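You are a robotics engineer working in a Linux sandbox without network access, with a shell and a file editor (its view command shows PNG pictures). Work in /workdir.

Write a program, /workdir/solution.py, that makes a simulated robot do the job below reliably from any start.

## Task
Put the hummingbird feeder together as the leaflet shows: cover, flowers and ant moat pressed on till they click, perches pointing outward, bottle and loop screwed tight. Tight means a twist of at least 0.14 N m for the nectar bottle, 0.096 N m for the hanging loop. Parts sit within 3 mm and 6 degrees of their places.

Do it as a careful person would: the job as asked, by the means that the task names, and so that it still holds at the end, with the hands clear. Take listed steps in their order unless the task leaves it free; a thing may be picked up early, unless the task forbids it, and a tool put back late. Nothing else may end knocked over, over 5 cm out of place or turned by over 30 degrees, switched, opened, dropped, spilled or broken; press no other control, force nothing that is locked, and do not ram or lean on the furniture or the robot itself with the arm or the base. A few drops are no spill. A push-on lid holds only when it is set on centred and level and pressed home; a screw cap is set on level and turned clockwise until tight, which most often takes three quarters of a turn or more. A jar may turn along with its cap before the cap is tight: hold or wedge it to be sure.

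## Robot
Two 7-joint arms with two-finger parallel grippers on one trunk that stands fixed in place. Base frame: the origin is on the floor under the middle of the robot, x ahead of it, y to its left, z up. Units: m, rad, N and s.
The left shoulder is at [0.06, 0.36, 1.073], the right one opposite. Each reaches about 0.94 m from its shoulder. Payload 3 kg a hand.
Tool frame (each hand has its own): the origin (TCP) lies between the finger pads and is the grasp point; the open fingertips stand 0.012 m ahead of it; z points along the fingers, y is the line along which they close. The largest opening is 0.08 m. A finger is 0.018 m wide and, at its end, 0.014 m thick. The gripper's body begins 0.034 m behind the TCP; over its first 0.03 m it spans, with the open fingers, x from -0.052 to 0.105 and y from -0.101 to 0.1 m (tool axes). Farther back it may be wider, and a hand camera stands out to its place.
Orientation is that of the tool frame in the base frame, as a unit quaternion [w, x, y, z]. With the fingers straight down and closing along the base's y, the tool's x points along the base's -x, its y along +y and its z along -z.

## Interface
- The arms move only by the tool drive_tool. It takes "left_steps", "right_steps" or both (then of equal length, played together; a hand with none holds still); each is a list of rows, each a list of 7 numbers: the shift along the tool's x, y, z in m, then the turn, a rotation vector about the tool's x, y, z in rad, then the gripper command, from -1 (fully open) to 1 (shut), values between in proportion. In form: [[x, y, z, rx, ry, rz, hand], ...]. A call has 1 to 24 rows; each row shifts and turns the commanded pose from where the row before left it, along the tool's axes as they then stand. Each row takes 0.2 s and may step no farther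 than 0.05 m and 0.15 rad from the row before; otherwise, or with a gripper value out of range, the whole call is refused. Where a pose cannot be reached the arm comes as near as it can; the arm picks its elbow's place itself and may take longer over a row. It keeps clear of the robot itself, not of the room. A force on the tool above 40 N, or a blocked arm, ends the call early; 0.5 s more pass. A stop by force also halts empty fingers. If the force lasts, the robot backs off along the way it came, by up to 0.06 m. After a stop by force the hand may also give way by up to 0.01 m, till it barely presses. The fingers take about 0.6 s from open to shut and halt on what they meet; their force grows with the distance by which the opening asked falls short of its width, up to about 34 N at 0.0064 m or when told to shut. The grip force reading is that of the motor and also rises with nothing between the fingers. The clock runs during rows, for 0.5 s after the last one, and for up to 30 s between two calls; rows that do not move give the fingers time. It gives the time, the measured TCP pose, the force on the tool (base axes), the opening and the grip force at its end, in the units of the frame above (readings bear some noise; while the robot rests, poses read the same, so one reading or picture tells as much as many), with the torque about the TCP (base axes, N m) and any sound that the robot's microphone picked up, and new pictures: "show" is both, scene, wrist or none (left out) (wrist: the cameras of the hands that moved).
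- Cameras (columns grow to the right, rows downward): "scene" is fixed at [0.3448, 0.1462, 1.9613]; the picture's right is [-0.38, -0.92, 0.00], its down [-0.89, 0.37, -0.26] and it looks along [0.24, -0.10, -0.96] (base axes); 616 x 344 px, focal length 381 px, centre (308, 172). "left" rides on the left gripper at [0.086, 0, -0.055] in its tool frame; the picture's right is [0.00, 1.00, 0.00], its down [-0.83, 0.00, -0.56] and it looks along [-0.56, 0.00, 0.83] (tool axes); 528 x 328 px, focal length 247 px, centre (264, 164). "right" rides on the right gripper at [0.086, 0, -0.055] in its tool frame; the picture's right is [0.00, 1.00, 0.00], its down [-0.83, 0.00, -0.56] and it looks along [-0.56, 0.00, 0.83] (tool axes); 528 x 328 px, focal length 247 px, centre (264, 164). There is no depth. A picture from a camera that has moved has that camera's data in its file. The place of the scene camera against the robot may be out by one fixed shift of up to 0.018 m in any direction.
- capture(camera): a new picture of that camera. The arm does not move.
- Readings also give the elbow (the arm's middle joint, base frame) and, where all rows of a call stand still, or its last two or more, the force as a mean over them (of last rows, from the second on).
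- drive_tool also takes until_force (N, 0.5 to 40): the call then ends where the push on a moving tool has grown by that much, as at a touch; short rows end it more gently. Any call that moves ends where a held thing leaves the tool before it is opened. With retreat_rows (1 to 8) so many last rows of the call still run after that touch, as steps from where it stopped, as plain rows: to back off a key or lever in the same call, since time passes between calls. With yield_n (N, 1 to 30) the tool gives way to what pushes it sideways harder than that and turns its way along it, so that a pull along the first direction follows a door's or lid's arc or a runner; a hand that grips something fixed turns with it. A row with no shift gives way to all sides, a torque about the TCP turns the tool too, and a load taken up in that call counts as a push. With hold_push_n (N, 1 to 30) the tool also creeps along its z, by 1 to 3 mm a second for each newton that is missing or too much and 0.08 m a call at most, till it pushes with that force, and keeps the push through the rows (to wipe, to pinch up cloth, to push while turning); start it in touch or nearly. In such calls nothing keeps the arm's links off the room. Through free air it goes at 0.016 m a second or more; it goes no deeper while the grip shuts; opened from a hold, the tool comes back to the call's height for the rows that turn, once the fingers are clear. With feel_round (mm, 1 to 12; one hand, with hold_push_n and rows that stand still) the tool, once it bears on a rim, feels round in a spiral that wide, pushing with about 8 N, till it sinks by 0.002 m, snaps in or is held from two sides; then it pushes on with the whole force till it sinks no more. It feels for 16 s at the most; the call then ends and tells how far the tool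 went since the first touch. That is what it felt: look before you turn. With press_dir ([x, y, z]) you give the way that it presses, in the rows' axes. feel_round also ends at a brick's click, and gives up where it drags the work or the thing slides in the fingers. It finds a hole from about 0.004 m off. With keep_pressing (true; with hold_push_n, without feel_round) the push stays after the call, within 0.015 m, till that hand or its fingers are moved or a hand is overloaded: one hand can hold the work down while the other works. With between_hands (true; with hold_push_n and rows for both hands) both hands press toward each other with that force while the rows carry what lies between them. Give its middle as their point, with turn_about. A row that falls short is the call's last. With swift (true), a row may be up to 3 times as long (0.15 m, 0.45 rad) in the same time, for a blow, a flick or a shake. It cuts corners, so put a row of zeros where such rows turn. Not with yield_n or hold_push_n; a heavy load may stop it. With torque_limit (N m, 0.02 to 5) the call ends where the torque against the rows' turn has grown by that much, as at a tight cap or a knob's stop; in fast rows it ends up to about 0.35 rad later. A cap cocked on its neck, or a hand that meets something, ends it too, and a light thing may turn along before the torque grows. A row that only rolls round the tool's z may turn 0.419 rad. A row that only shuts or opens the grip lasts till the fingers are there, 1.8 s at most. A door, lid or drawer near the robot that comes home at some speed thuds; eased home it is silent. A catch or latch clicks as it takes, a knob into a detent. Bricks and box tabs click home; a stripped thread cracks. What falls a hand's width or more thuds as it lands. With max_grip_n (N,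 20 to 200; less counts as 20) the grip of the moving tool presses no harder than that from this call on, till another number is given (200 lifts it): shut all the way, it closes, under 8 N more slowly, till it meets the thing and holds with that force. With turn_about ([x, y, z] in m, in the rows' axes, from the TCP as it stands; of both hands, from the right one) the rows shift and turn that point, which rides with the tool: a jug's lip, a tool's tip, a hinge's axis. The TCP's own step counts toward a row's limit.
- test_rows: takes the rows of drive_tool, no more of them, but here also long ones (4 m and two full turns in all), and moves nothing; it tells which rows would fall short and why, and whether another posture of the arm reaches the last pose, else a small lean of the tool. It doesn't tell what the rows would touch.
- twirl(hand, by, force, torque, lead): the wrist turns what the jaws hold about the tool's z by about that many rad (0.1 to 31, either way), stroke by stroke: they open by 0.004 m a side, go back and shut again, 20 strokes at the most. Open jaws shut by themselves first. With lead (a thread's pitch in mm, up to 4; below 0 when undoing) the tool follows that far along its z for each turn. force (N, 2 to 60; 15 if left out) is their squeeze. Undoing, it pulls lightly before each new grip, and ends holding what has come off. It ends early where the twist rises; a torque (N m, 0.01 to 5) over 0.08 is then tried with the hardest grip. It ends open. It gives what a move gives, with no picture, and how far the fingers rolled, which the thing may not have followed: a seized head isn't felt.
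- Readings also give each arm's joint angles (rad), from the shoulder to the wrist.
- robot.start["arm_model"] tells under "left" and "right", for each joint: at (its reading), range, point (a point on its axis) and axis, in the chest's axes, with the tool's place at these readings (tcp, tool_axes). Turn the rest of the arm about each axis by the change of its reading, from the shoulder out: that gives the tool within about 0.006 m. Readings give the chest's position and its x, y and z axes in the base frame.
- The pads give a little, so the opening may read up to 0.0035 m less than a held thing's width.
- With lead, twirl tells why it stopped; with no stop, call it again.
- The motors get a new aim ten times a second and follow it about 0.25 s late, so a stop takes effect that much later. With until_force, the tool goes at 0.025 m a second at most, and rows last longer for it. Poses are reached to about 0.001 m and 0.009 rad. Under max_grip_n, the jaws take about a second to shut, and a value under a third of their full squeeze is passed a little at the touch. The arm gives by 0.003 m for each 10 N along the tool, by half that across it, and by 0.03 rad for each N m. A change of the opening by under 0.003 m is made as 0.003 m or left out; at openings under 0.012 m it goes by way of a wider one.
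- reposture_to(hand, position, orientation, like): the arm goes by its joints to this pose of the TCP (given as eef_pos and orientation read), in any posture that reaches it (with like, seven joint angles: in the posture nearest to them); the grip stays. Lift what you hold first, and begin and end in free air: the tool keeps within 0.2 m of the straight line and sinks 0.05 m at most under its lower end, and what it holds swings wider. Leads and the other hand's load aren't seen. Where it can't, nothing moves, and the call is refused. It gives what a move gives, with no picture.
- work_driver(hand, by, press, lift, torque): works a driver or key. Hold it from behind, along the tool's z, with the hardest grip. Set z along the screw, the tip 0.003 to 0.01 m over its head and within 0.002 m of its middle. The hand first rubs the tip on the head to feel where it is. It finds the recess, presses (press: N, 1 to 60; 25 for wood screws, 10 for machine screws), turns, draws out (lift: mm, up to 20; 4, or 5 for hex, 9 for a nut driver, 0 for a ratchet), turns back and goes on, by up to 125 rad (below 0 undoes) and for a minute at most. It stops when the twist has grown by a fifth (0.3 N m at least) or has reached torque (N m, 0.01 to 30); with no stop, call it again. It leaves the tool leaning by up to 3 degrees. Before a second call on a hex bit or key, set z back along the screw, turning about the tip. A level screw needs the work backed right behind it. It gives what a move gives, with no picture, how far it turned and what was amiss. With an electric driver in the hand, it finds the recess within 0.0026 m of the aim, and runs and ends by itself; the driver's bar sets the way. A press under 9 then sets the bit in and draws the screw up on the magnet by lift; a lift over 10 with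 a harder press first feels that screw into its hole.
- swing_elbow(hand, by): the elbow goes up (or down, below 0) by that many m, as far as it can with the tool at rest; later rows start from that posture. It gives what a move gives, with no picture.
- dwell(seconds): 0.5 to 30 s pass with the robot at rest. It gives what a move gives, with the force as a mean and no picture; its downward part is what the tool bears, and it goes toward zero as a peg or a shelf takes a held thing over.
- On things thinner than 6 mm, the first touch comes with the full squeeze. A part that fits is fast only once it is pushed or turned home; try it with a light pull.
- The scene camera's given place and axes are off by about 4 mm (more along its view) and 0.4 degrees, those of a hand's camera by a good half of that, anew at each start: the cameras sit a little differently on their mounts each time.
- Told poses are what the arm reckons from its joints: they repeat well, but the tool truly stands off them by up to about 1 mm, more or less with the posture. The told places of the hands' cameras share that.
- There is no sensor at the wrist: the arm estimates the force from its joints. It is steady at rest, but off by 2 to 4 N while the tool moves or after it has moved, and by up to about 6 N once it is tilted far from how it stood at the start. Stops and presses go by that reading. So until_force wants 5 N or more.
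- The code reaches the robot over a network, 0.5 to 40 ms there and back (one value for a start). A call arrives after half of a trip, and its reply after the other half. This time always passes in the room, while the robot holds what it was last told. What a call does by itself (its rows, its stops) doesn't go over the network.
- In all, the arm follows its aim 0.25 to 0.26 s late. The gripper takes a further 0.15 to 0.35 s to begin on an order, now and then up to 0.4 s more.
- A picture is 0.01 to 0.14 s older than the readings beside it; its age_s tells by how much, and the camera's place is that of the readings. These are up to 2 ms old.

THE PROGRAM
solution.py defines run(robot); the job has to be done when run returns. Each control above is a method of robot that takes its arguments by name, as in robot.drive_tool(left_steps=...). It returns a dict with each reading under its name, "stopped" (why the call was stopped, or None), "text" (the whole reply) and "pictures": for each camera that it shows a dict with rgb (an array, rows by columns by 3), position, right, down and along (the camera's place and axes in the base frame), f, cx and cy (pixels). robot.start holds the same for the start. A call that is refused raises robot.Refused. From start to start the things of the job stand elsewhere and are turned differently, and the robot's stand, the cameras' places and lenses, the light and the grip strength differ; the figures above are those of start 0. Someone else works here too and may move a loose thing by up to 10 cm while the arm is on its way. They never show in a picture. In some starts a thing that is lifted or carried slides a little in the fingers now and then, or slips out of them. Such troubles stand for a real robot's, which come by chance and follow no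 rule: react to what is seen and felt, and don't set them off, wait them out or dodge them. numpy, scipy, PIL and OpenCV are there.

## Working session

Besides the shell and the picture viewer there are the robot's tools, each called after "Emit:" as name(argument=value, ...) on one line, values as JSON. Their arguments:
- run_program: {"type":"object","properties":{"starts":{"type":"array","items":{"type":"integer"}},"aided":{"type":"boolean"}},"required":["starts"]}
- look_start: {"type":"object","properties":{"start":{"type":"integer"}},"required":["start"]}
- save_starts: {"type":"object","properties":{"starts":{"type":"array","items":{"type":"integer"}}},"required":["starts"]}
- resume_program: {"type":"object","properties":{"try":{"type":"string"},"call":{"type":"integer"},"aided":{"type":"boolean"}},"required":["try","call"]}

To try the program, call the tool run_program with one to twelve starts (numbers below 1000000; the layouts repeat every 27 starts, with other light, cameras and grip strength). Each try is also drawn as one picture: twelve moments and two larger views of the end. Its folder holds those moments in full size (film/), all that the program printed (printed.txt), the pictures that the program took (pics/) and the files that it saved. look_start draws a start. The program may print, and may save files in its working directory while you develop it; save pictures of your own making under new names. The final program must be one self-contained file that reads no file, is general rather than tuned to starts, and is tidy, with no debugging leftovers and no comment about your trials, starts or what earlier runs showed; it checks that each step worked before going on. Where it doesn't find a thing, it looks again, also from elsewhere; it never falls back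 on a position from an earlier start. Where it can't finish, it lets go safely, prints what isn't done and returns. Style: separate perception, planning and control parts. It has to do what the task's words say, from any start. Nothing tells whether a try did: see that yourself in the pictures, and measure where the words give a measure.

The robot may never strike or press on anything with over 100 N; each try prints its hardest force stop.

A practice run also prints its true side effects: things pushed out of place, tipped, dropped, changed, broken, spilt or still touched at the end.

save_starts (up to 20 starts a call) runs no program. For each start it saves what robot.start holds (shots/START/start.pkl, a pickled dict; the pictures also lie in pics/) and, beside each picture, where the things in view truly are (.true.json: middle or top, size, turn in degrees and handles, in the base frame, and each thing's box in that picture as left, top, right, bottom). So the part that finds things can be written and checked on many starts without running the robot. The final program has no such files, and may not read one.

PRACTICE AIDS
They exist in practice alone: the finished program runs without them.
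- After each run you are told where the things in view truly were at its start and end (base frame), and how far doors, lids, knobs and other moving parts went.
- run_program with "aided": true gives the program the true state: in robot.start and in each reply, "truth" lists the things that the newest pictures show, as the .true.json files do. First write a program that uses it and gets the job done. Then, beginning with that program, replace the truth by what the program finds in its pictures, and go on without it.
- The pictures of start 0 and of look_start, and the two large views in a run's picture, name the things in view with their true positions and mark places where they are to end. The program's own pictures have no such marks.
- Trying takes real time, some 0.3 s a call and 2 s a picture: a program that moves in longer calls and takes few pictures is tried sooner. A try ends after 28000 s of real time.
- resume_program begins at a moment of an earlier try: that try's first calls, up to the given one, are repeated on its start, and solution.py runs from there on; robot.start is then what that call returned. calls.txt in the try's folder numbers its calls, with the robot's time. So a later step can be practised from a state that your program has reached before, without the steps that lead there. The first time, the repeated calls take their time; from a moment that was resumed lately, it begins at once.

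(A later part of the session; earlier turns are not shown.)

View /workdir/dev/a.png

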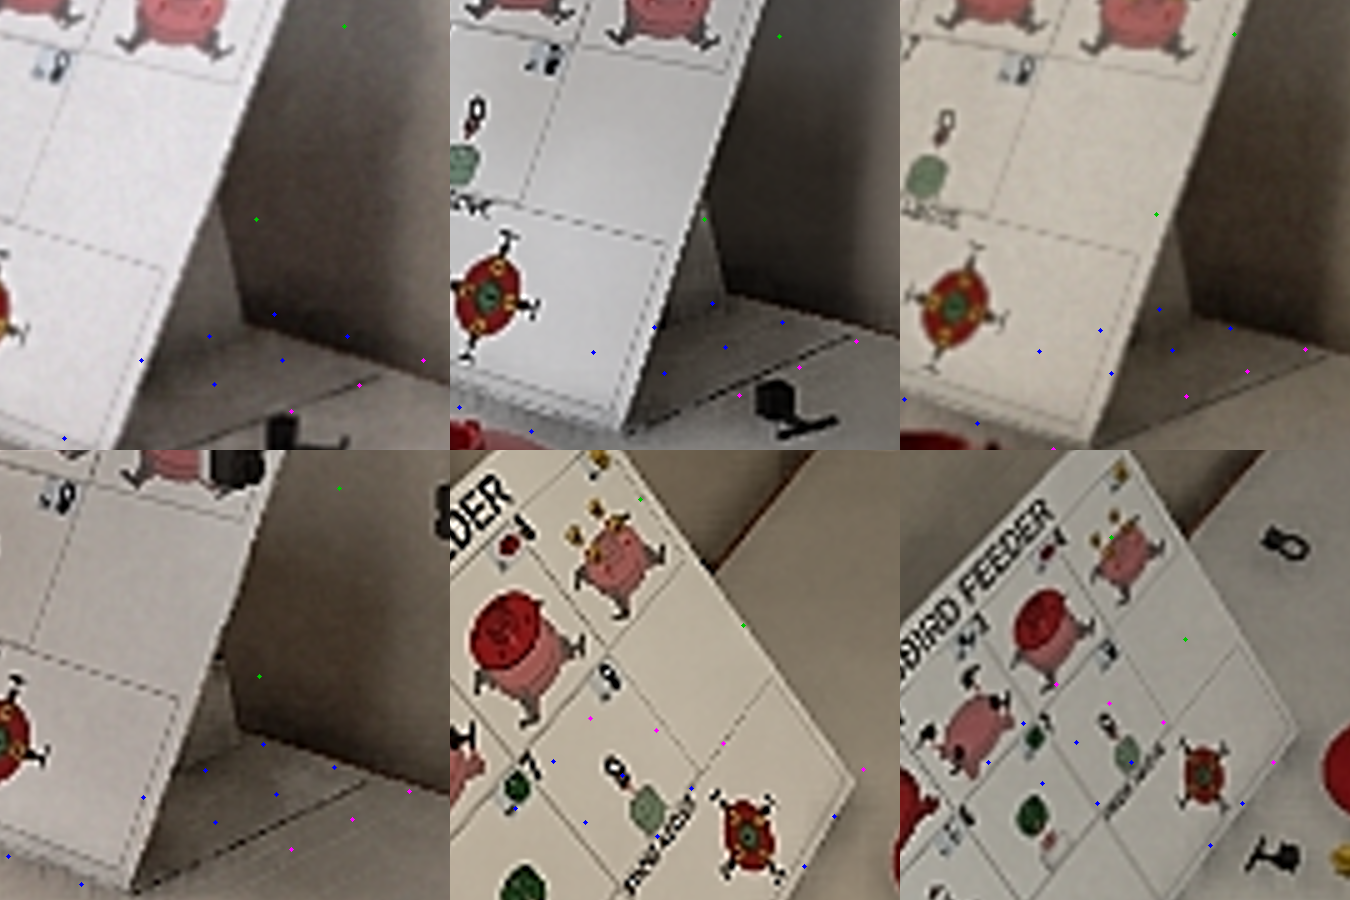

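```bash
cd /workdir; wc -l dev/src/*.py; cat dev/build.py; cat dev/src/00_geometry.py dev/src/10_parts.py
```

```text
  108 dev/src/00_geometry.py
  121 dev/src/10_parts.py
  554 dev/src/20_perception.py
  460 dev/src/30_planning.py
 1243 total
import glob,sys
src=''.join(open(f).read() for f in sorted(glob.glob('/workdir/dev/src/*.py')))
open('/workdir/dev/prog.py','w').write(src.rstrip()+'\n')
if len(sys.argv)>1:
    tail=open(sys.argv[1]).read() if sys.argv[1]!='final' else ''
    open('/workdir/solution.py','w').write(src.rstrip()+'\n'+tail)
"""Puts the hummingbird feeder together in the order of its leaflet.

Perception  finds the top, the leaflet and the parts in the hand cameras' pictures.
Planning    chooses grasps, places and ways that the arms reach and that touch nothing else.
Control     moves the arms, picks, presses and screws, and checks every step.

Lengths are in metres and angles in degrees. A pose is a 4 x 4 matrix.
"""
import itertools
import math
from collections import namedtuple
from functools import cache, cached_property

import cv2
import numpy as np
from scipy.spatial import KDTree
from scipy.spatial.transform import Rotation

# ======================================================================================
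# Geometry
# ======================================================================================

X, Y, Z = np.eye(3)


def frame(position=(0, 0, 0), axes=np.eye(3)):
    pose = np.eye(4)
    pose[:3, :3], pose[:3, 3] = axes, position
    return pose


def rotation(vector):
    """The rotation matrix of a rotation vector given in rad."""
    return cv2.Rodrigues(np.asarray(vector, float))[0]


def rotation_vector(axes):
    return Rotation.from_matrix(axes).as_rotvec()


def turn(axis, angle):
    return frame(axes=rotation(axis * math.radians(angle)))


def inverse(pose):
    return frame(-pose[:3, 3] @ pose[:3, :3], pose[:3, :3].T)


def moved(pose, points):
    return points @ pose[:3, :3].T + pose[:3, 3]


def shifted(pose, shift):
    return frame(shift) @ pose


def turned(pose, angle, centre=None):
    """The pose turned about the vertical through a centre, by default its own origin."""
    centre = pose[:3, 3] if centre is None else centre
    return frame(centre) @ turn(Z, angle) @ frame(-centre) @ pose


def azimuth(vector):
    return math.degrees(math.atan2(vector[1], vector[0]))


def polar(radius, angle):
    return radius * np.array([math.cos(math.radians(angle)), math.sin(math.radians(angle)), 0])


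def wrapped(angle, period=360):
    return (angle + period / 2) % period - period / 2


def unit(vector):
    return vector / max(np.linalg.norm(vector), 1e-12)


def angle_between(a, b):
    return math.degrees(math.acos(np.clip(unit(a) @ unit(b), -1, 1)))


def apart(a, b):
    """The horizontal distance between two points."""
    return math.hypot(a[0] - b[0], a[1] - b[1])


def box(xs, ys, zs):
    return np.array(list(itertools.product(xs, ys, zs)), float)


def lathe(profile, sides=48):
    """Points on the rings (radius, height) of a body of revolution."""
    a = np.arange(sides) * 2 * np.pi / sides
    return np.vstack([np.c_[r * np.cos(a), r * np.sin(a), np.full(sides, z)] for r, z in profile])


def capsule(a, b, radius):
    k = np.arange(48) + 0.5
    z = 1 - k / 24
    ball = radius * np.c_[np.sqrt(1 - z * z) * np.cos(2.4 * k), np.sqrt(1 - z * z) * np.sin(2.4 * k), z]
    return np.vstack([ball + a, ball + b])


def around(points, count):
    return [moved(turn(Z, 360 * k / count), points) for k in range(count)]


# ======================================================================================
# The parts of the kit and the gripper
# ======================================================================================

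# A convex piece. Only the outlines of sharp pieces are used to measure a pose.
Solid = namedtuple("Solid", "points colour sharp", defaults=[True])

TAB_RADIUS = 0.0738     # of the square pegs on the base's four tabs
PEG_RADIUS = 0.046      # of the four round pegs on the cover
PEG = lathe([(0.0035, 0.010), (0.0035, 0.017)], 24) + PEG_RADIUS * X
RING_HEIGHT = 0.0252    # of the middle of the loop's ring over the mouth of its nut
RING = [RING_HEIGHT * Z + 0.0115 * np.array([math.cos(a), 0, math.sin(a)]) for a in np.arange(17) * np.pi / 8]


class Kind:
    """A kind of part. Its origin is the middle of its underside as it sits in the feeder."""

    def __init__(self, name, count, colour, symmetry, solids, rest=np.eye(4)):
        self.name, self.count, self.colour, self.solids = name, count, colour, solids
        self.symmetry = symmetry    # the turn after which it looks the same as it lies; 0 if round
        self.rest = rest            # its pose as it lies, from the point of the top under its middle
        self.points = np.vstack([solid.points for solid in solids])
        self.radius = np.linalg.norm(moved(rest, self.points)[:, :2], axis=1).max()

    @cached_property
    def cloud(self):
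        """Points a few millimetres apart that fill the part."""
        random = np.random.default_rng(0)
        mixed = [self.points]
        for solid in self.solids:
            a, b = solid.points[random.integers(len(solid.points), size=(2, 3000))]
            mixed.append(a + (b - a) * random.random((3000, 1)))
        mixed = np.vstack(mixed)
        step = 0.003 if self.radius < 0.035 else 0.007
        return mixed[np.unique(np.round(mixed / step), axis=0, return_index=True)[1]]


BASE = Kind("base", 1, "red", 90, [
    Solid(lathe([(0.062, 0.025), (0.062, 0.0257)], 96), "red"),
    Solid(lathe([(0.056, 0.001), (0.0612, 0.010), (0.0615, 0.024)]), "red", False),
    *(Solid(tab, "red") for tab in around(box((0.05, 0.0812), (-0.0074, 0.0074), (0, 0.0059)), 4)),
    *(Solid(peg, "red") for peg in around(box((-0.0028, 0.0028), (-0.0028, 0.0028), (0.006, 0.0169))
                                          + TAB_RADIUS * X, 4))])
PERCH = Kind("perch", 4, "black", 360, [
    Solid(box((-0.0067, 0.0067), (-0.0068, 0.0068), (0.0002, 0.0166)), "black"),
    Solid(box((0, 0.0265), (-0.0021, 0.0021), (0.0004, 0.0045)), "black"),
    Solid(capsule((0.0265, -0.0155, 0.0025), (0.0265, 0.0155, 0.0025), 0.0025), "black")])
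COVER = Kind("cover", 1, "red", 0, [
    Solid(lathe([(0.0628, 0.007), (0.0628, 0.008)], 96), "red"),
    Solid(lathe([(0.058, 0.001), (0.061, 0.010)]), "red", False),
    Solid(lathe([(0.0245, 0.010), (0.0245, 0.027)]), "red", False),
    *(Solid(peg, "red", False) for peg in around(PEG, 4))])
FLOWER = Kind("flower", 4, "yellow", 72, [
    Solid(lathe([(0.0088, 0.0003), (0.0088, 0.0113)], 32), "yellow"),
    *(Solid(petal, "yellow") for petal in around(lathe([(0.006, 0.0123), (0.006, 0.0141)], 24) + 0.0076 * X, 5))])
BOTTLE = Kind("bottle", 1, "clear", 360, [
    Solid(lathe([(0.0212, 0), (0.0212, 0.0194)]), "clear"),
    Solid(lathe([(0.0212, 0.0194), (0.028, 0.0306), (0.028, 0.0932), (0.0209, 0.1059)]), "clear"),
    Solid(lathe([(0.0136, 0.1059), (0.0136, 0.1085)]), "red"),
    Solid(lathe([(0.0035, 0.1085), (0.0035, 0.118)], 24), "red")],
    rest=frame((-0.059, 0, 0.0277)) @ turn(Y, 90))
MOAT = Kind("moat", 1, "green", 0, [
    Solid(lathe([(0.0216, 0), (0.024, 0.0043), (0.0249, 0.011), (0.0258, 0.0234)], 64), "green"),
    Solid(lathe([(0.003, 0.026), (0.003, 0.035)], 16), "metal", False)])
LOOP = Kind("loop", 1, "black", 360, [
    Solid(lathe([(0.0098, 0), (0.0098, 0.0113)], 24), "black"),
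    *(Solid(capsule(a, b, 0.0026), "black") for a, b in zip(RING, RING[1:]))],
    rest=frame((-0.018, 0, 0.0133)) @ turn(Y, 106) @ turn(Z, 90))
KINDS = (BASE, PERCH, COVER, FLOWER, BOTTLE, MOAT, LOOP)


class Part:
    def __init__(self, kind, pose):
        self.kind, self.pose = kind, pose

    @property
    def position(self):
        return self.pose[:3, 3]

    @property
    def middle(self):
        return moved(self.pose, self.kind.cloud.mean(axis=0))

    @property
    def footing(self):
        """For a part that lies on the top: the level frame under its middle."""
        return self.pose @ inverse(self.kind.rest)

    def solids(self):
        return [solid._replace(points=moved(self.pose, solid.points)) for solid in self.kind.solids]


CAMERA = np.array([0.086, 0, -0.055])       # in the tool's frame
CAMERA_AIM = np.array([-0.562, 0, 0.827])
FULL_OPENING = 0.08


def finger_shapes(opening):
    """The fingers' pads and shanks as convex pieces in the tool's frame."""
    pad = box((-0.0095, 0.0095), (-0.0005, 0.0145), (-0.0065, 0.0125))
    shank = np.vstack([box((-0.01, 0.01), (0.007, 0.016), (-0.004,)),
                       box((-0.011, 0.011), (0.011, 0.028), (-0.02, -0.04))])
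    return [(piece + opening / 2 * Y) * (1, side, 1) for piece in (pad, shank) for side in (-1, 1)]


def gripper_boxes(opening):
    """The gripper as boxes [box, axis, low or high] in the tool's frame; the first two are the pads."""
    half = opening / 2
    fingers = [((-0.009, 0.009), sorted((side * (half + inner), side * (half + outer))), span)
               for inner, outer, span in ((0, 0.014, (-0.006, 0.012)), (0.008, 0.026, (-0.034, -0.008)))
               for side in (-1, 1)]
    return np.array(fingers + [
        ((-0.021, 0.021), (-0.101, 0.101), (-0.066, -0.034)),       # body
        ((-0.032, 0.032), (-0.101, 0.101), (-0.107, -0.066)),
        ((-0.052, -0.020), (-0.019, 0.019), (-0.078, -0.042)),      # box on its back
        ((0.073, 0.106), (-0.015, 0.015), (-0.078, -0.044)),        # camera
        ((0.030, 0.080), (-0.005, 0.005), (-0.097, -0.065)),        # camera's stalk
        ((-0.025, 0.025), (-0.090, 0.090), (-0.150, -0.107)),       # wrist
        ((-0.046, 0.046), (-0.046, 0.046), (-0.270, -0.107))])
```

```bash
cd /workdir; cat dev/src/20_perception.py
```

```text
# ======================================================================================
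# Perception
# ======================================================================================

class Trouble(Exception):
    """A step that cannot be done as things stand."""


class View:
    """A picture of a hand camera, with the pose of the camera and of the fingers in it."""

    def __init__(self, rgb, focal, centre, camera, fingers):
        self.rgb, self.focal, self.camera, self.fingers = rgb, focal, camera, fingers
        self.centre = np.array(centre) - 0.5
        self.white = np.median(rgb[::4, ::4].reshape(-1, 3), axis=0)

    @property
    def eye(self):
        return self.camera[:3, 3]

    def local(self, points):
        return (points - self.eye) @ self.camera[:3, :3]

    def project(self, points):
        local = self.local(points)
        return local[..., :2] / np.maximum(local[..., 2:], 0.005) * self.focal + self.centre

    def rays(self, pixels):
        return np.c_[(pixels - self.centre) / self.focal, np.ones(len(pixels))] @ self.camera[:3, :3].T

    def at_height(self, pixels, height):
        rays = self.rays(pixels)
        return self.eye + rays * ((height - self.eye[2]) / np.minimum(rays[:, 2:], -1e-3))

    def shows(self, pixels, border=2):
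        return ((pixels >= border) & (pixels < np.array(self.rgb.shape[1::-1]) - 1 - border)).all(axis=-1)

    def mask(self, shapes, grow=0):
        return fill(self.rgb.shape[:2], [self.project(shape) for shape in shapes], grow)

    @cached_property
    def finger_mask(self):
        return self.mask(self.fingers, grow=2)

    def balance_on(self, top):
        """Takes the colour of the top as white."""
        pixels = self.project(top.free_points)
        pixels = pixels[self.shows(pixels)].round().astype(int)
        pixels = pixels[~self.finger_mask[pixels[:, 1], pixels[:, 0]]]
        colours = self.rgb[pixels[:, 1], pixels[:, 0]].astype(float)
        colours = colours[colours.min(axis=1, initial=255) > 0.55 * colours.max(axis=1, initial=0)]
        if len(colours) > 30:
            self.white = np.median(colours, axis=0)
            self.__dict__.pop("balanced", None)

    @cached_property
    def balanced(self):
        return cv2.GaussianBlur(self.rgb.astype(np.float32), (0, 0), 0.6) / np.maximum(self.white, 1).astype(np.float32)


def fill(size, polygons, grow=0):
    """The mask of the convex hulls of some sets of pixels."""
    mask = np.zeros(size, np.uint8)
    for pixels in polygons:
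        corners = np.round(np.clip(pixels, -8000, 8000) * 16).astype(np.int32)
        cv2.fillConvexPoly(mask, cv2.convexHull(corners), 1, cv2.LINE_8, 4)
    if grow:
        mask = cv2.dilate(mask, disc(grow))
    return mask.astype(bool)


def disc(radius):
    return cv2.getStructuringElement(cv2.MORPH_ELLIPSE, (2 * radius + 1,) * 2)


def sample(image, pixels):
    pixels = pixels.astype(np.float32)
    return cv2.remap(image, pixels[..., 0], pixels[..., 1], cv2.INTER_LINEAR, borderMode=cv2.BORDER_REPLICATE)


def contrast(colours, colour):
    """A measure that is higher on a thing of this colour than beside it."""
    r, g, b = np.moveaxis(colours, -1, 0)
    if colour == "black":
        return -colours.max(axis=-1)
    return {"red": r - g, "yellow": g - b, "green": 0.5 * g - r, "clear": 2.5 * b - 1.5 * r}[colour]


def hue_maps(image):
    """For red, yellow and green: from -1 where the image is not of that colour to 1 where it is."""
    r, g, b = cv2.split(image)
    redness, yellowness = (r - g) / (r + g + 0.08), (g - b) / (g + b + 0.08)
    maps = {"red": redness - 0.40, "green": -redness - 0.14,
            "yellow": np.minimum(yellowness - 0.33, 0.16 - np.abs(redness - 0.08))}
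    return {colour: np.clip(value / 0.07, -1, 1) for colour, value in maps.items()}


# ---------------------------------------------------------------- the top and the leaflet

LEAFLET_WIDTH, LEAFLET_HEIGHT = 0.42, 0.27


class Top:
    """The top of the dresser: a level rectangle with a wall behind it and the leaflet on it."""

    WALL_GAP = 0.012

    def __init__(self, pose, depth, width, leaflet):
        self.pose = pose                    # at the front right corner, x to the back, y to the left
        self.size = np.array([depth, width])
        self.leaflet = leaflet              # the corners of the sheet, foot first

    @property
    def height(self):
        return self.pose[2, 3]

    def local(self, points):
        return (points - self.pose[:3, 3]) @ self.pose[:3, :3]

    def inset(self, points):
        """How far points lie within the edges."""
        local = self.local(points)[..., :2]
        return np.minimum(local, self.size - local).min(axis=-1)

    def leaflet_gap(self, points):
        """How far points lie from the part of the top that the leaflet stands over."""
        corners, local = self.local(self.leaflet)[:, :2], self.local(points)[..., :2]
        return np.linalg.norm(local - np.clip(local, corners.min(axis=0), corners.max(axis=0)), axis=-1)

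    def grid(self, step):
        xs, ys = (np.arange(step, size, step) for size in self.size)
        return moved(self.pose, box(xs, ys, (0,)))

    @cached_property
    def free_points(self):
        points = self.grid(0.01)
        return points[self.leaflet_gap(points) > 0.01]

    def leaflet_cloud(self):
        foot_a, foot_b, head_b, head_a = self.leaflet
        rows = np.linspace([foot_a, foot_b], [head_a, head_b], 34)
        back = np.linspace([head_a, head_b], [head_a, head_b] * np.array([1, 1, 0]) + self.height * Z, 20)
        sides = np.linspace(rows[:, :], rows[:, :] * (1, 1, 0) + self.height * Z, 16)
        return np.vstack([np.linspace(rows[:, 0], rows[:, 1], 42).reshape(-1, 3), back.reshape(-1, 3),
                          sides.reshape(-1, 3)])


def find_top_height(views):
    """The height at which the yellow and green specks of different views fall on each other."""
    specks = []
    for view in views:
        maps = hue_maps(view.balanced)
        mask = ((maps["yellow"] > 0) | (maps["green"] > 0)) & ~view.finger_mask
        _, _, stats, centres = cv2.connectedComponentsWithStats(mask.astype(np.uint8))
        specks.append(centres[1:][stats[1:, cv2.CC_STAT_AREA] > 25])
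    heights = np.arange(0.5, min(view.eye[2] for view in views) - 0.15, 0.002)
    votes = np.zeros(len(heights))
    for k, height in enumerate(heights):
        points = [view.at_height(pixels, height) for view, pixels in zip(views, specks)]
        for a, b in itertools.combinations(points, 2):
            votes[k] += np.exp(-((a[:, None] - b) ** 2).sum(axis=2) / 0.006 ** 2).sum()
    if votes.max() < 5:
        raise Trouble("the parts are not in sight")
    return heights[votes.argmax()] - 0.010


def triangulate_marks(views):
    """Points in space whose marks are recognised in two views."""
    finder, matcher = cv2.SIFT_create(contrastThreshold=0.02), cv2.BFMatcher()
    marks = [finder.detectAndCompute(cv2.cvtColor(view.rgb, cv2.COLOR_RGB2GRAY), (~view.finger_mask).astype(np.uint8))
             for view in views]
    points = [np.zeros((0, 3))]
    for (a, (keys_a, codes_a)), (b, (keys_b, codes_b)) in itertools.combinations(zip(views, marks), 2):
        if min(len(keys_a), len(keys_b)) < 3 or np.linalg.norm(a.eye - b.eye) < 0.08:
            continue
        pairs = [m for m, second in matcher.knnMatch(codes_a, codes_b, 2) if m.distance < 0.8 * second.distance]
        if not pairs:
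            continue
        rays_a = a.rays(np.array([keys_a[m.queryIdx].pt for m in pairs]))
        rays_b = b.rays(np.array([keys_b[m.trainIdx].pt for m in pairs]))
        across = np.cross(rays_a, rays_b)
        size = np.maximum((across ** 2).sum(axis=1), 1e-9)
        depth = (np.cross(b.eye - a.eye, rays_b) * across).sum(axis=1) / size
        miss = np.abs(across @ (b.eye - a.eye)) / np.sqrt(size)
        points.append((a.eye + rays_a * depth[:, None])[(miss < 0.006) & (depth > 0.1) & (depth < 1)])
    return np.vstack(points)


def brightness(views, points, hiding=()):
    """For each view the logarithm of the blue channel at a grid of points; not a number where they are unseen."""
    layers = []
    for view in views:
        pixels = view.project(points)
        hidden = sample((view.finger_mask | view.mask(hiding)).astype(np.float32), pixels) > 0
        layers.append(np.where(view.shows(pixels) & ~hidden, np.log(sample(view.balanced[..., 2], pixels) + 0.05), np.nan))
    return np.array(layers)


def fall_profile(layers, axis):
    """The mean fall of brightness along an axis of the grid, across each of its inner lines."""
    fall = np.moveaxis(layers, axis + 1, 0)
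    fall = np.clip(fall[:-2] - fall[2:], -0.6, 0.6)
    return np.nansum(fall, axis=(1, 2)) / (np.isfinite(fall).sum(axis=(1, 2)) + 40)


def find_leaflet(views, height):
    """The corners of the leaning sheet, a little oversize. It lies in the plane that holds the most marks."""
    points = triangulate_marks(views)
    points = points[points[:, 2] > height + 0.025]
    best = np.zeros(len(points), bool)
    for a, b, c in np.random.default_rng(0).choice(points, (400, 3)) if len(points) else ():
        normal = unit(np.cross(b - a, c - a))
        near = np.abs((points - a) @ normal) < 0.006
        if 0.2 < abs(normal[2]) < 0.9 and near.sum() > best.sum():
            best = near
    if best.sum() < 20:
        raise Trouble("the leaflet is not in sight")
    middle = points[best].mean(axis=0)
    normal = np.linalg.svd(points[best] - middle, full_matrices=False)[2][2]
    across = unit(np.cross(Z, normal))
    upward = np.cross(normal, across)
    middle = middle + upward * (height - middle[2]) / upward[2]
    sideways, slope = np.arange(-0.45, 0.45, 0.004), LEAFLET_HEIGHT / upward[2]
    points = middle + sideways[:, None, None] * across + np.linspace(0.1, 0.9, 30)[:, None] * slope * upward
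    falls = np.abs(fall_profile(brightness(views, points), 0))
    span = round(LEAFLET_WIDTH / 0.004)
    falls = np.convolve(falls, np.ones(3), "same")
    side = sideways[(falls[:-span] + falls[span:]).argmax() + 1]
    return np.array([middle + (side + s) * across + u * upward for s, u in (
        (-0.008, 0), (LEAFLET_WIDTH + 0.008, 0), (LEAFLET_WIDTH + 0.008, slope), (-0.008, slope))])


def find_top(views):
    """The top, whose edges are the first steps to the dark band on the way out from its middle."""
    height = find_top_height(views)
    leaflet = find_leaflet(views, height)
    foot = leaflet[:2].mean(axis=0)
    step, xs, ys = 0.003, np.arange(-0.5, 0.5, 0.003), np.arange(-1.0, 1.0, 0.003)

    def steps(yaw):
        points = moved(frame(foot) @ turn(Z, yaw), box(xs, ys, (0,)))
        return brightness(views, points.reshape(len(xs), len(ys), 3), [leaflet])

    def edge(falls, places, start, way):
        order = np.arange(len(falls))[::way]
        order = order[(places[order + 1] - start) * way > 0]
        strong = way * falls[order] > 0.5 * (way * falls[order]).max()
        first = order[strong.argmax():][:4]
        return places[first[(way * falls[first]).argmax()] + 1]

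    lean = azimuth(leaflet[3] - leaflet[0])
    near = np.abs(ys - np.clip(ys, -0.4, 0.1)) == 0
    yaw = max(lean + np.arange(-3, 3.1, 1.0), key=lambda a: -fall_profile(steps(a)[:, :, near], 0).min())
    layers = steps(yaw)
    front = edge(fall_profile(layers[:, :, near], 0), xs, -0.02, -1)
    falls = fall_profile(layers[:, (xs > front + 0.01) & (xs < -0.01)], 1)
    right, left = edge(falls, ys, 0, -1), edge(falls, ys, 0, 1)
    back = edge(fall_profile(layers[:, :, (ys > right + 0.01) & (ys < left - 0.01)], 0), xs, 0.05, 1)
    pose = frame(foot) @ turn(Z, yaw) @ frame((front, right, 0))
    return Top(pose, back - front + step, left - right, leaflet)


# ---------------------------------------------------------------- finding parts on the top

Match = namedtuple("Match", "score area seen shift")
Sighting = namedtuple("Sighting", "kind pose score quality weight")


class Plan:
    """A view thrown onto the plane of the top, with a map for each colour. Unseen ground counts as 0."""

    STEP, BORDER = 0.0015, 0.12

    def __init__(self, view, top, hiding=()):
        self.view, self.top = view, top
        xs, ys = (np.arange(-self.BORDER, size + self.BORDER, self.STEP) for size in top.size)
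        points = moved(top.pose, np.stack(np.meshgrid(xs, ys, [0.0]), axis=-1)[:, :, 0])
        pixels = view.project(points)
        hidden = view.finger_mask | view.mask([top.leaflet, *hiding], grow=2)
        self.seen = view.shows(pixels) & (sample(hidden.astype(np.float32), pixels) == 0)
        self.on_top = self.seen & (top.inset(points) > 0.003)
        image = sample(view.balanced, pixels)
        self.maps = {colour: cv2.dilate(value, np.ones((3, 3))) for colour, value in hue_maps(image).items()}
        coloured = cv2.dilate(np.maximum.reduce(list(self.maps.values())), disc(1)) > 0
        light = np.where(self.on_top, image.max(axis=2), 0)
        ground = cv2.morphologyEx(light, cv2.MORPH_CLOSE, np.ones((31, 31), np.uint8))
        self.maps["black"] = np.clip((0.55 - light / (ground + 0.01)) / 0.1, -1, 1) * (self.on_top & ~coloured)
        self.maps["clear"] = self._clear_map(image, coloured)
        self.maps = {colour: (value * self.seen).astype(np.float32) for colour, value in self.maps.items()}

    def _clear_map(self, image, coloured):
        """The bottle is bluer than the ground about it."""
        r, _, b = cv2.split(cv2.GaussianBlur(image, (0, 0), 1.5))
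        blue = (b - r) / (b + r + 0.08)
        weight = (self.on_top & ~coloured & (b > 0.4)).astype(np.float32)
        ground = 0
        for _ in range(3):
            ground = cv2.blur(blue * weight, (161, 161)) / (cv2.blur(weight, (161, 161)) + 1e-4)
            weight *= blue - ground < 0.02
        return np.where(coloured, -0.3, np.clip((blue - ground - 0.02) / 0.02, -1, 1))

    def cells(self, points):
        """Where points appear in the plan."""
        eye = self.view.eye
        scale = (self.top.height - eye[2]) / np.minimum(points[:, 2:] - eye[2], -0.005)
        return (self.top.local(eye + (points - eye) * scale)[:, :2] + self.BORDER) / self.STEP

    def point(self, cell, height):
        ground = moved(self.top.pose, np.append(np.asarray(cell) * self.STEP - self.BORDER, 0))
        return ground + (self.view.eye - ground) * height / (self.view.eye[2] - self.top.height)

    def cover(self, parts, grow=0):
        return fill(self.seen.shape, [self.cells(solid.points) for part in parts for solid in part.solids()], grow)

    def match(self, parts, slack):
        """How well parts agree with the maps at their best shift within the slack."""
        solids = [solid for part in parts for solid in part.solids() if solid.colour in self.maps]
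        solids.sort(key=lambda solid: solid.points.mean(axis=0) @ (Z + 0.02 * (self.view.eye - parts[0].position)))
        cells = [self.cells(solid.points) for solid in solids]
        low = np.floor(np.vstack(cells).min(axis=0)).astype(int) - 4
        size = np.ceil(np.vstack(cells).max(axis=0)).astype(int) - low + 5
        if size.max() > 400:
            return Match(0, 1, 0, np.zeros(3))
        labels, colours = np.zeros(size[::-1], np.uint8), sorted({solid.colour for solid in solids})
        for solid, corners in zip(solids, cells):
            labels[fill(labels.shape, [corners - low])] = colours.index(solid.colour) + 1
        surround = cv2.dilate(labels, disc(4)) > cv2.dilate(labels, disc(1)) * 255.0
        slack = round(slack / self.STEP)
        score = seen = 0
        for label, colour in enumerate(colours, 1):
            stencil = (labels == label).astype(np.float32)
            image = window(self.maps[colour], low - slack, size + 2 * slack)
            emphasis = 3 if colour != parts[0].kind.colour and len(parts) == 1 else 1
            score = score + emphasis * cv2.matchTemplate(image, stencil, cv2.TM_CCORR)
            score = score - cv2.matchTemplate(np.maximum(image, 0), surround.astype(np.float32), cv2.TM_CCORR)
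            seen = seen + cv2.matchTemplate((image != 0).astype(np.float32), stencil, cv2.TM_CCORR)
        row, column = np.unravel_index(score.argmax(), score.shape)
        rise = np.mean([solid.points[:, 2].mean() for solid in solids]) - self.top.height
        shift = self.point((column, row), rise) - self.point((slack, slack), rise)
        return Match(float(score[row, column]), np.count_nonzero(labels), float(seen[row, column]), shift)

    def blot_out(self, parts):
        """Takes parts that are accounted for out of the maps."""
        covered = self.cover(parts, grow=2)
        for value in self.maps.values():
            value[covered] = np.minimum(value[covered], -0.3)

    def patches(self, colour):
        """The points of the top under the patches of a colour."""
        mask = (self.maps[colour] > 0).astype(np.uint8)
        if colour == "clear":
            mask = cv2.morphologyEx(cv2.morphologyEx(mask, cv2.MORPH_CLOSE, disc(3)), cv2.MORPH_OPEN, disc(6))
        count, labels, _, centres = cv2.connectedComponentsWithStats(cv2.dilate(mask, disc(2)))
        areas = np.bincount(labels.ravel(), mask.ravel(), count) * self.STEP ** 2
        least, height = {"red": (20e-4, 0.014), "clear": (12e-4, 0.028), "green": (6e-4, 0.012),
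                         "yellow": (1.5e-4, 0.009), "black": (1.2e-4, 0.007)}[colour]
        points = [self.point(centre, height) - height * Z for centre, area in zip(centres[1:], areas[1:]) if area > least]
        return [point for point in points if self.top.inset(point) > -0.01]

    def identify(self, parts, spot, slack, symmetry):
        """The best sighting near a spot of some parts that belong together, in any turn."""
        middle = np.append(parts[0].middle[:2], parts[0].footing[2, 3])

        def attempt(angle):
            motion = frame(spot) @ turn(Z, angle) @ frame(-middle)
            match = self.match([Part(part.kind, motion @ part.pose) for part in parts], slack)
            return match.score, angle, match, shifted(motion @ parts[0].pose, match.shift)

        step = min(20, symmetry / 9) if len(parts) == 1 else 10
        best = max(map(attempt, np.arange(0, symmetry, step) if step else [0]), key=lambda item: item[0])
        if step:
            best = max(best, *map(attempt, best[1] + step * np.array([-0.5, -0.25, 0.25, 0.5])), key=lambda item: item[0])
        score, _, match, pose = best
        weight = score / match.area / np.linalg.norm(pose[:3, 3] - self.view.eye) ** 0.5
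        return Sighting(parts[0].kind, pose, score, score / max(match.seen, 0.5 * match.area), weight)

    def sightings(self):
        """The parts that the view shows."""
        found = []
        for colour in ("red", "green", "yellow", "black", "clear"):
            for spot in self.patches(colour):
                sighting = max((self.identify([Part(kind, kind.rest)], spot, 0.008 + 0.35 * kind.radius, kind.symmetry)
                                for kind in KINDS if kind.colour == colour), key=lambda item: item.score)
                part = Part(sighting.kind, sighting.pose)
                if sighting.quality > 0.2 and colour == "clear":
                    support = fit_outlines([self.view], [part], [], part.footing, reaches=(5, 3, 2)).support
                    sighting = sighting._replace(weight=sighting.weight * (2 * support) ** 2)
                if sighting.quality > 0.2:
                    found.append(sighting)
                    self.blot_out([part])
        return found


def window(image, low, size):
    """A cut-out of an image, zero beyond its borders."""
    shift = np.array([[1, 0, -low[0]], [0, 1, -low[1]]], np.float32)
    return cv2.warpAffine(image, shift, tuple(int(n) for n in size), flags=cv2.INTER_NEAREST)


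def merge(sightings, wanted):
    """Parts from the sightings of several views: of each kind the wanted number, the best supported first."""
    groups = []
    for sighting in sorted(sightings, key=lambda item: -item.weight):
        spot = Part(sighting.kind, sighting.pose).middle
        near = [group for centre, group in groups if group[0].kind.colour == sighting.kind.colour
                and apart(centre, spot) < max(0.02, 0.7 * sighting.kind.radius)]
        if near:
            near[0].append(sighting)
        else:
            groups.append((spot, [sighting]))
    votes = []
    for _, group in groups:
        kind = max(KINDS, key=lambda kind: sum(item.weight ** 3 for item in group if item.kind is kind))
        votes.append((sum(item.weight for item in group), next(item for item in group if item.kind is kind)))
    votes.sort(key=lambda vote: -vote[0])
    return [Part(kind, item.pose) for kind, count in wanted.items()
            for item in [item for _, item in votes if item.kind is kind][:count]]


# ---------------------------------------------------------------- measuring a pose from outlines

Fit = namedtuple("Fit", "motion mount support points")

ON_TOP = (0.01, 0.01, 0, 0, 0, 0.3)     # how far a pose may be off: along x, y, z and about them (rad)
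EDGE_BIAS = 0.2                         # how far blur may move all edges in or out, in pixels


def outline(view, solids):
    """Samples of the sharp outlines that no other of the solids covers: points, pixels, normals, colours."""
    samples, normals, offsets, starts = [], [], [], [0]
    for index, solid in enumerate(solids):
        pixels = view.project(solid.points)
        order = cv2.convexHull(pixels.astype(np.float32), returnPoints=False)[:, 0]
        corners, points = pixels[order], solid.points[order]
        sides = np.roll(corners, -1, axis=0) - corners
        lengths = np.maximum(np.linalg.norm(sides, axis=1), 1e-9)
        outward = sides[:, ::-1] * (1, -1) / lengths[:, None]
        normals.append(outward)
        offsets.append((corners * outward).sum(axis=1))
        starts.append(starts[-1] + len(corners))
        if solid.sharp:
            ends = np.cumsum(lengths)
            along = np.arange(0.7, ends[-1], max(1.5, ends[-1] / 300))
            k = np.searchsorted(ends, along)
            share = (1 - (ends[k] - along) / lengths[k])[:, None]
            samples.append((points[k] + (np.roll(points, -1, axis=0) - points)[k] * share, outward[k],
                            np.full(len(k), index)))
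    points, outward, owner = (np.concatenate(column) for column in zip(*samples))
    pixels = view.project(points)
    free = view.shows(pixels, 3)
    for gap in (0.2, 2.0):
        outside = np.maximum.reduceat((pixels + gap * outward) @ np.vstack(normals).T - np.concatenate(offsets),
                                      starts[:-1], axis=1) > 0
        outside[np.arange(len(owner)), owner] = True
        free &= outside.all(axis=1)
    return points[free], pixels[free], outward[free]


def clutter(view, others, colour):
    """For each pixel the height up to which an outline of this colour cannot be trusted there."""
    heights = np.zeros(view.rgb.shape[:2], np.float32)
    solids = [(np.inf if solid.colour == colour else solid.points[:, 2].max(), solid.points)
              for part in others if view.local(part.position)[2] > 0 for solid in part.solids()]
    for height, points in sorted(solids, key=lambda item: item[0]):
        corners = np.round(np.clip(view.project(points), -8000, 8000)).astype(np.int32)
        cv2.fillConvexPoly(heights, cv2.convexHull(corners), min(float(height), 9.0))
    return np.where(view.finger_mask, 9.0, cv2.dilate(heights, disc(2)))


def find_edges(view, colour, pixels, outward, reach):
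    """Along each normal, the offset and the strength of the nearest strong step down in contrast."""
    along = np.arange(-reach - 1, reach + 1.01, 0.5)
    lines = pixels[:, None] + outward[:, None] * along[:, None]
    sideways = outward[:, None, ::-1] * (0.7, -0.7)
    profiles = sum(contrast(sample(view.balanced, lines + k * sideways), colour) for k in (-1, 0, 1)) / 3
    fall, places = profiles[:, :-3] - profiles[:, 3:], (along[:-3] + along[3:]) / 2
    k = (fall * np.exp(-0.5 * (places / (1.2 * reach)) ** 2)).argmax(axis=1).clip(1, len(places) - 2)
    before, peak, after = (fall[np.arange(len(k)), k + step] for step in (-1, 0, 1))
    fine = np.clip(0.5 * (before - after) / np.minimum(before - 2 * peak + after, -1e-6), -1, 1)
    return places[k] + 0.5 * fine, np.where(peak >= 0.8 * np.maximum(before, after), peak, 0)


def fit_outlines(views, parts, others, pivot, spread=ON_TOP, reaches=(8, 5, 3, 2, 2), mount_spread=(0,) * 6):
    """The rigid motion that lays the parts' outlines on the edges in the views.

    The spreads tell how far the parts (in the pivot's frame) and the camera's mount may be off.
    Support is the share of the outlines that lies on an edge afterwards.
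    """
    solids = [solid for part in parts for solid in part.solids()]
    colours = sorted({solid.colour for solid in solids if solid.sharp})
    limits = {(view, colour): clutter(view, list(others) + [part for part in parts if part.kind.colour != colour
                                                            and len(parts) > 1], colour)
              for view in views for colour in colours}
    spreads, state = np.array([*spread, *mount_spread, EDGE_BIAS], float), np.zeros(13)
    cameras = [view.camera for view in views]
    support = count = 0
    for reach in (*reaches, None):
        motion = pivot @ frame(state[:3], rotation(state[3:6])) @ inverse(pivot)
        mount = frame(state[6:9], rotation(state[9:12]))
        rows, offsets, strengths = [np.zeros((0, 13))], [np.zeros(0)], [np.zeros(0)]
        for view, camera in zip(views, cameras):
            view.camera = camera @ mount
            for colour in colours:
                points, pixels, outward = outline(view, [solid._replace(points=moved(motion, solid.points))
                                                         for solid in solids if solid.colour == colour])
                column, row = pixels.round().astype(int).T
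                keep = limits[view, colour][row, column] < points[:, 2] + 0.001
                points, pixels, outward = points[keep], pixels[keep], outward[keep]
                if not len(points):
                    continue
                offset, strength = find_edges(view, colour, pixels, outward, reach or 2)
                local = view.local(points)
                slope = np.c_[outward, -(outward * local[:, :2]).sum(axis=1) / local[:, 2]] * view.focal / local[:, 2:]
                pull = slope @ view.camera[:3, :3].T
                lever = points - moved(motion, pivot[:3, 3])
                rows.append(np.c_[pull @ pivot[:3, :3], np.cross(lever, pull) @ pivot[:3, :3],
                                  -slope, -np.cross(local, slope), np.ones(len(points))])
                offsets.append(offset - state[12])
                strengths.append(strength / max(0.3 * np.percentile(strength, 75), 0.025))
            view.camera = camera
        rows, offsets, found = np.vstack(rows) * spreads, np.concatenate(offsets), np.concatenate(strengths) > 1
        count, support = len(found), np.sum(found & (np.abs(offsets) < 0.9)) / max(len(found), 1)
        if reach is None or found.sum() < 8:
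            break
        rows, offsets, step = rows[found], offsets[found], np.zeros(13)
        prior = state / np.maximum(spreads, 1e-12)
        for scale in (reach / 2, reach / 4, reach / 5):
            weights = 0.5 / (1 + ((offsets - rows @ step) / scale) ** 2)
            step = np.linalg.solve(rows.T * weights @ rows + np.eye(13), rows.T * weights @ offsets - prior)
        state += step * spreads
    return Fit(motion, mount, support, count)


def find_peg_turn(views, cover, others, turns):
    """Of some turns of the cover, the one that lays its pegs' outlines on the sharpest steps of shading."""
    pegs = np.array(around(PEG, 4))
    scores = np.zeros(len(turns))
    for view in views:
        shade = np.log(view.balanced[..., 0] + 0.05)
        hidden = clutter(view, others, None) > cover.position[2] + 0.012
        hidden |= view.mask([cover.solids()[2].points], grow=2)
        for k, angle in enumerate(turns):
            solids = [Solid(moved(turned(cover.pose, angle), peg), "red") for peg in pegs]
            _, pixels, outward = outline(view, solids)
            column, row = pixels.round().astype(int).T
            lines = (pixels[:, None] + outward[:, None] * np.array([[-0.9], [0.9]]))[~hidden[row, column]]
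            if len(lines):
                steps = np.convolve(np.diff(sample(shade, lines))[:, 0], np.ones(3) / 3, "same")
                scores[k] += np.minimum(np.abs(steps), 0.2).sum() / math.sqrt(len(lines) + 20)
    near = np.abs(turns - turns[scores.argmax()]) < 2.1
    weights = np.maximum(scores - 0.85 * scores.max(), 0) * near
    return float(weights @ turns / max(weights.sum(), 1e-9)), scores.max() / max(np.median(scores), 1e-9)
```

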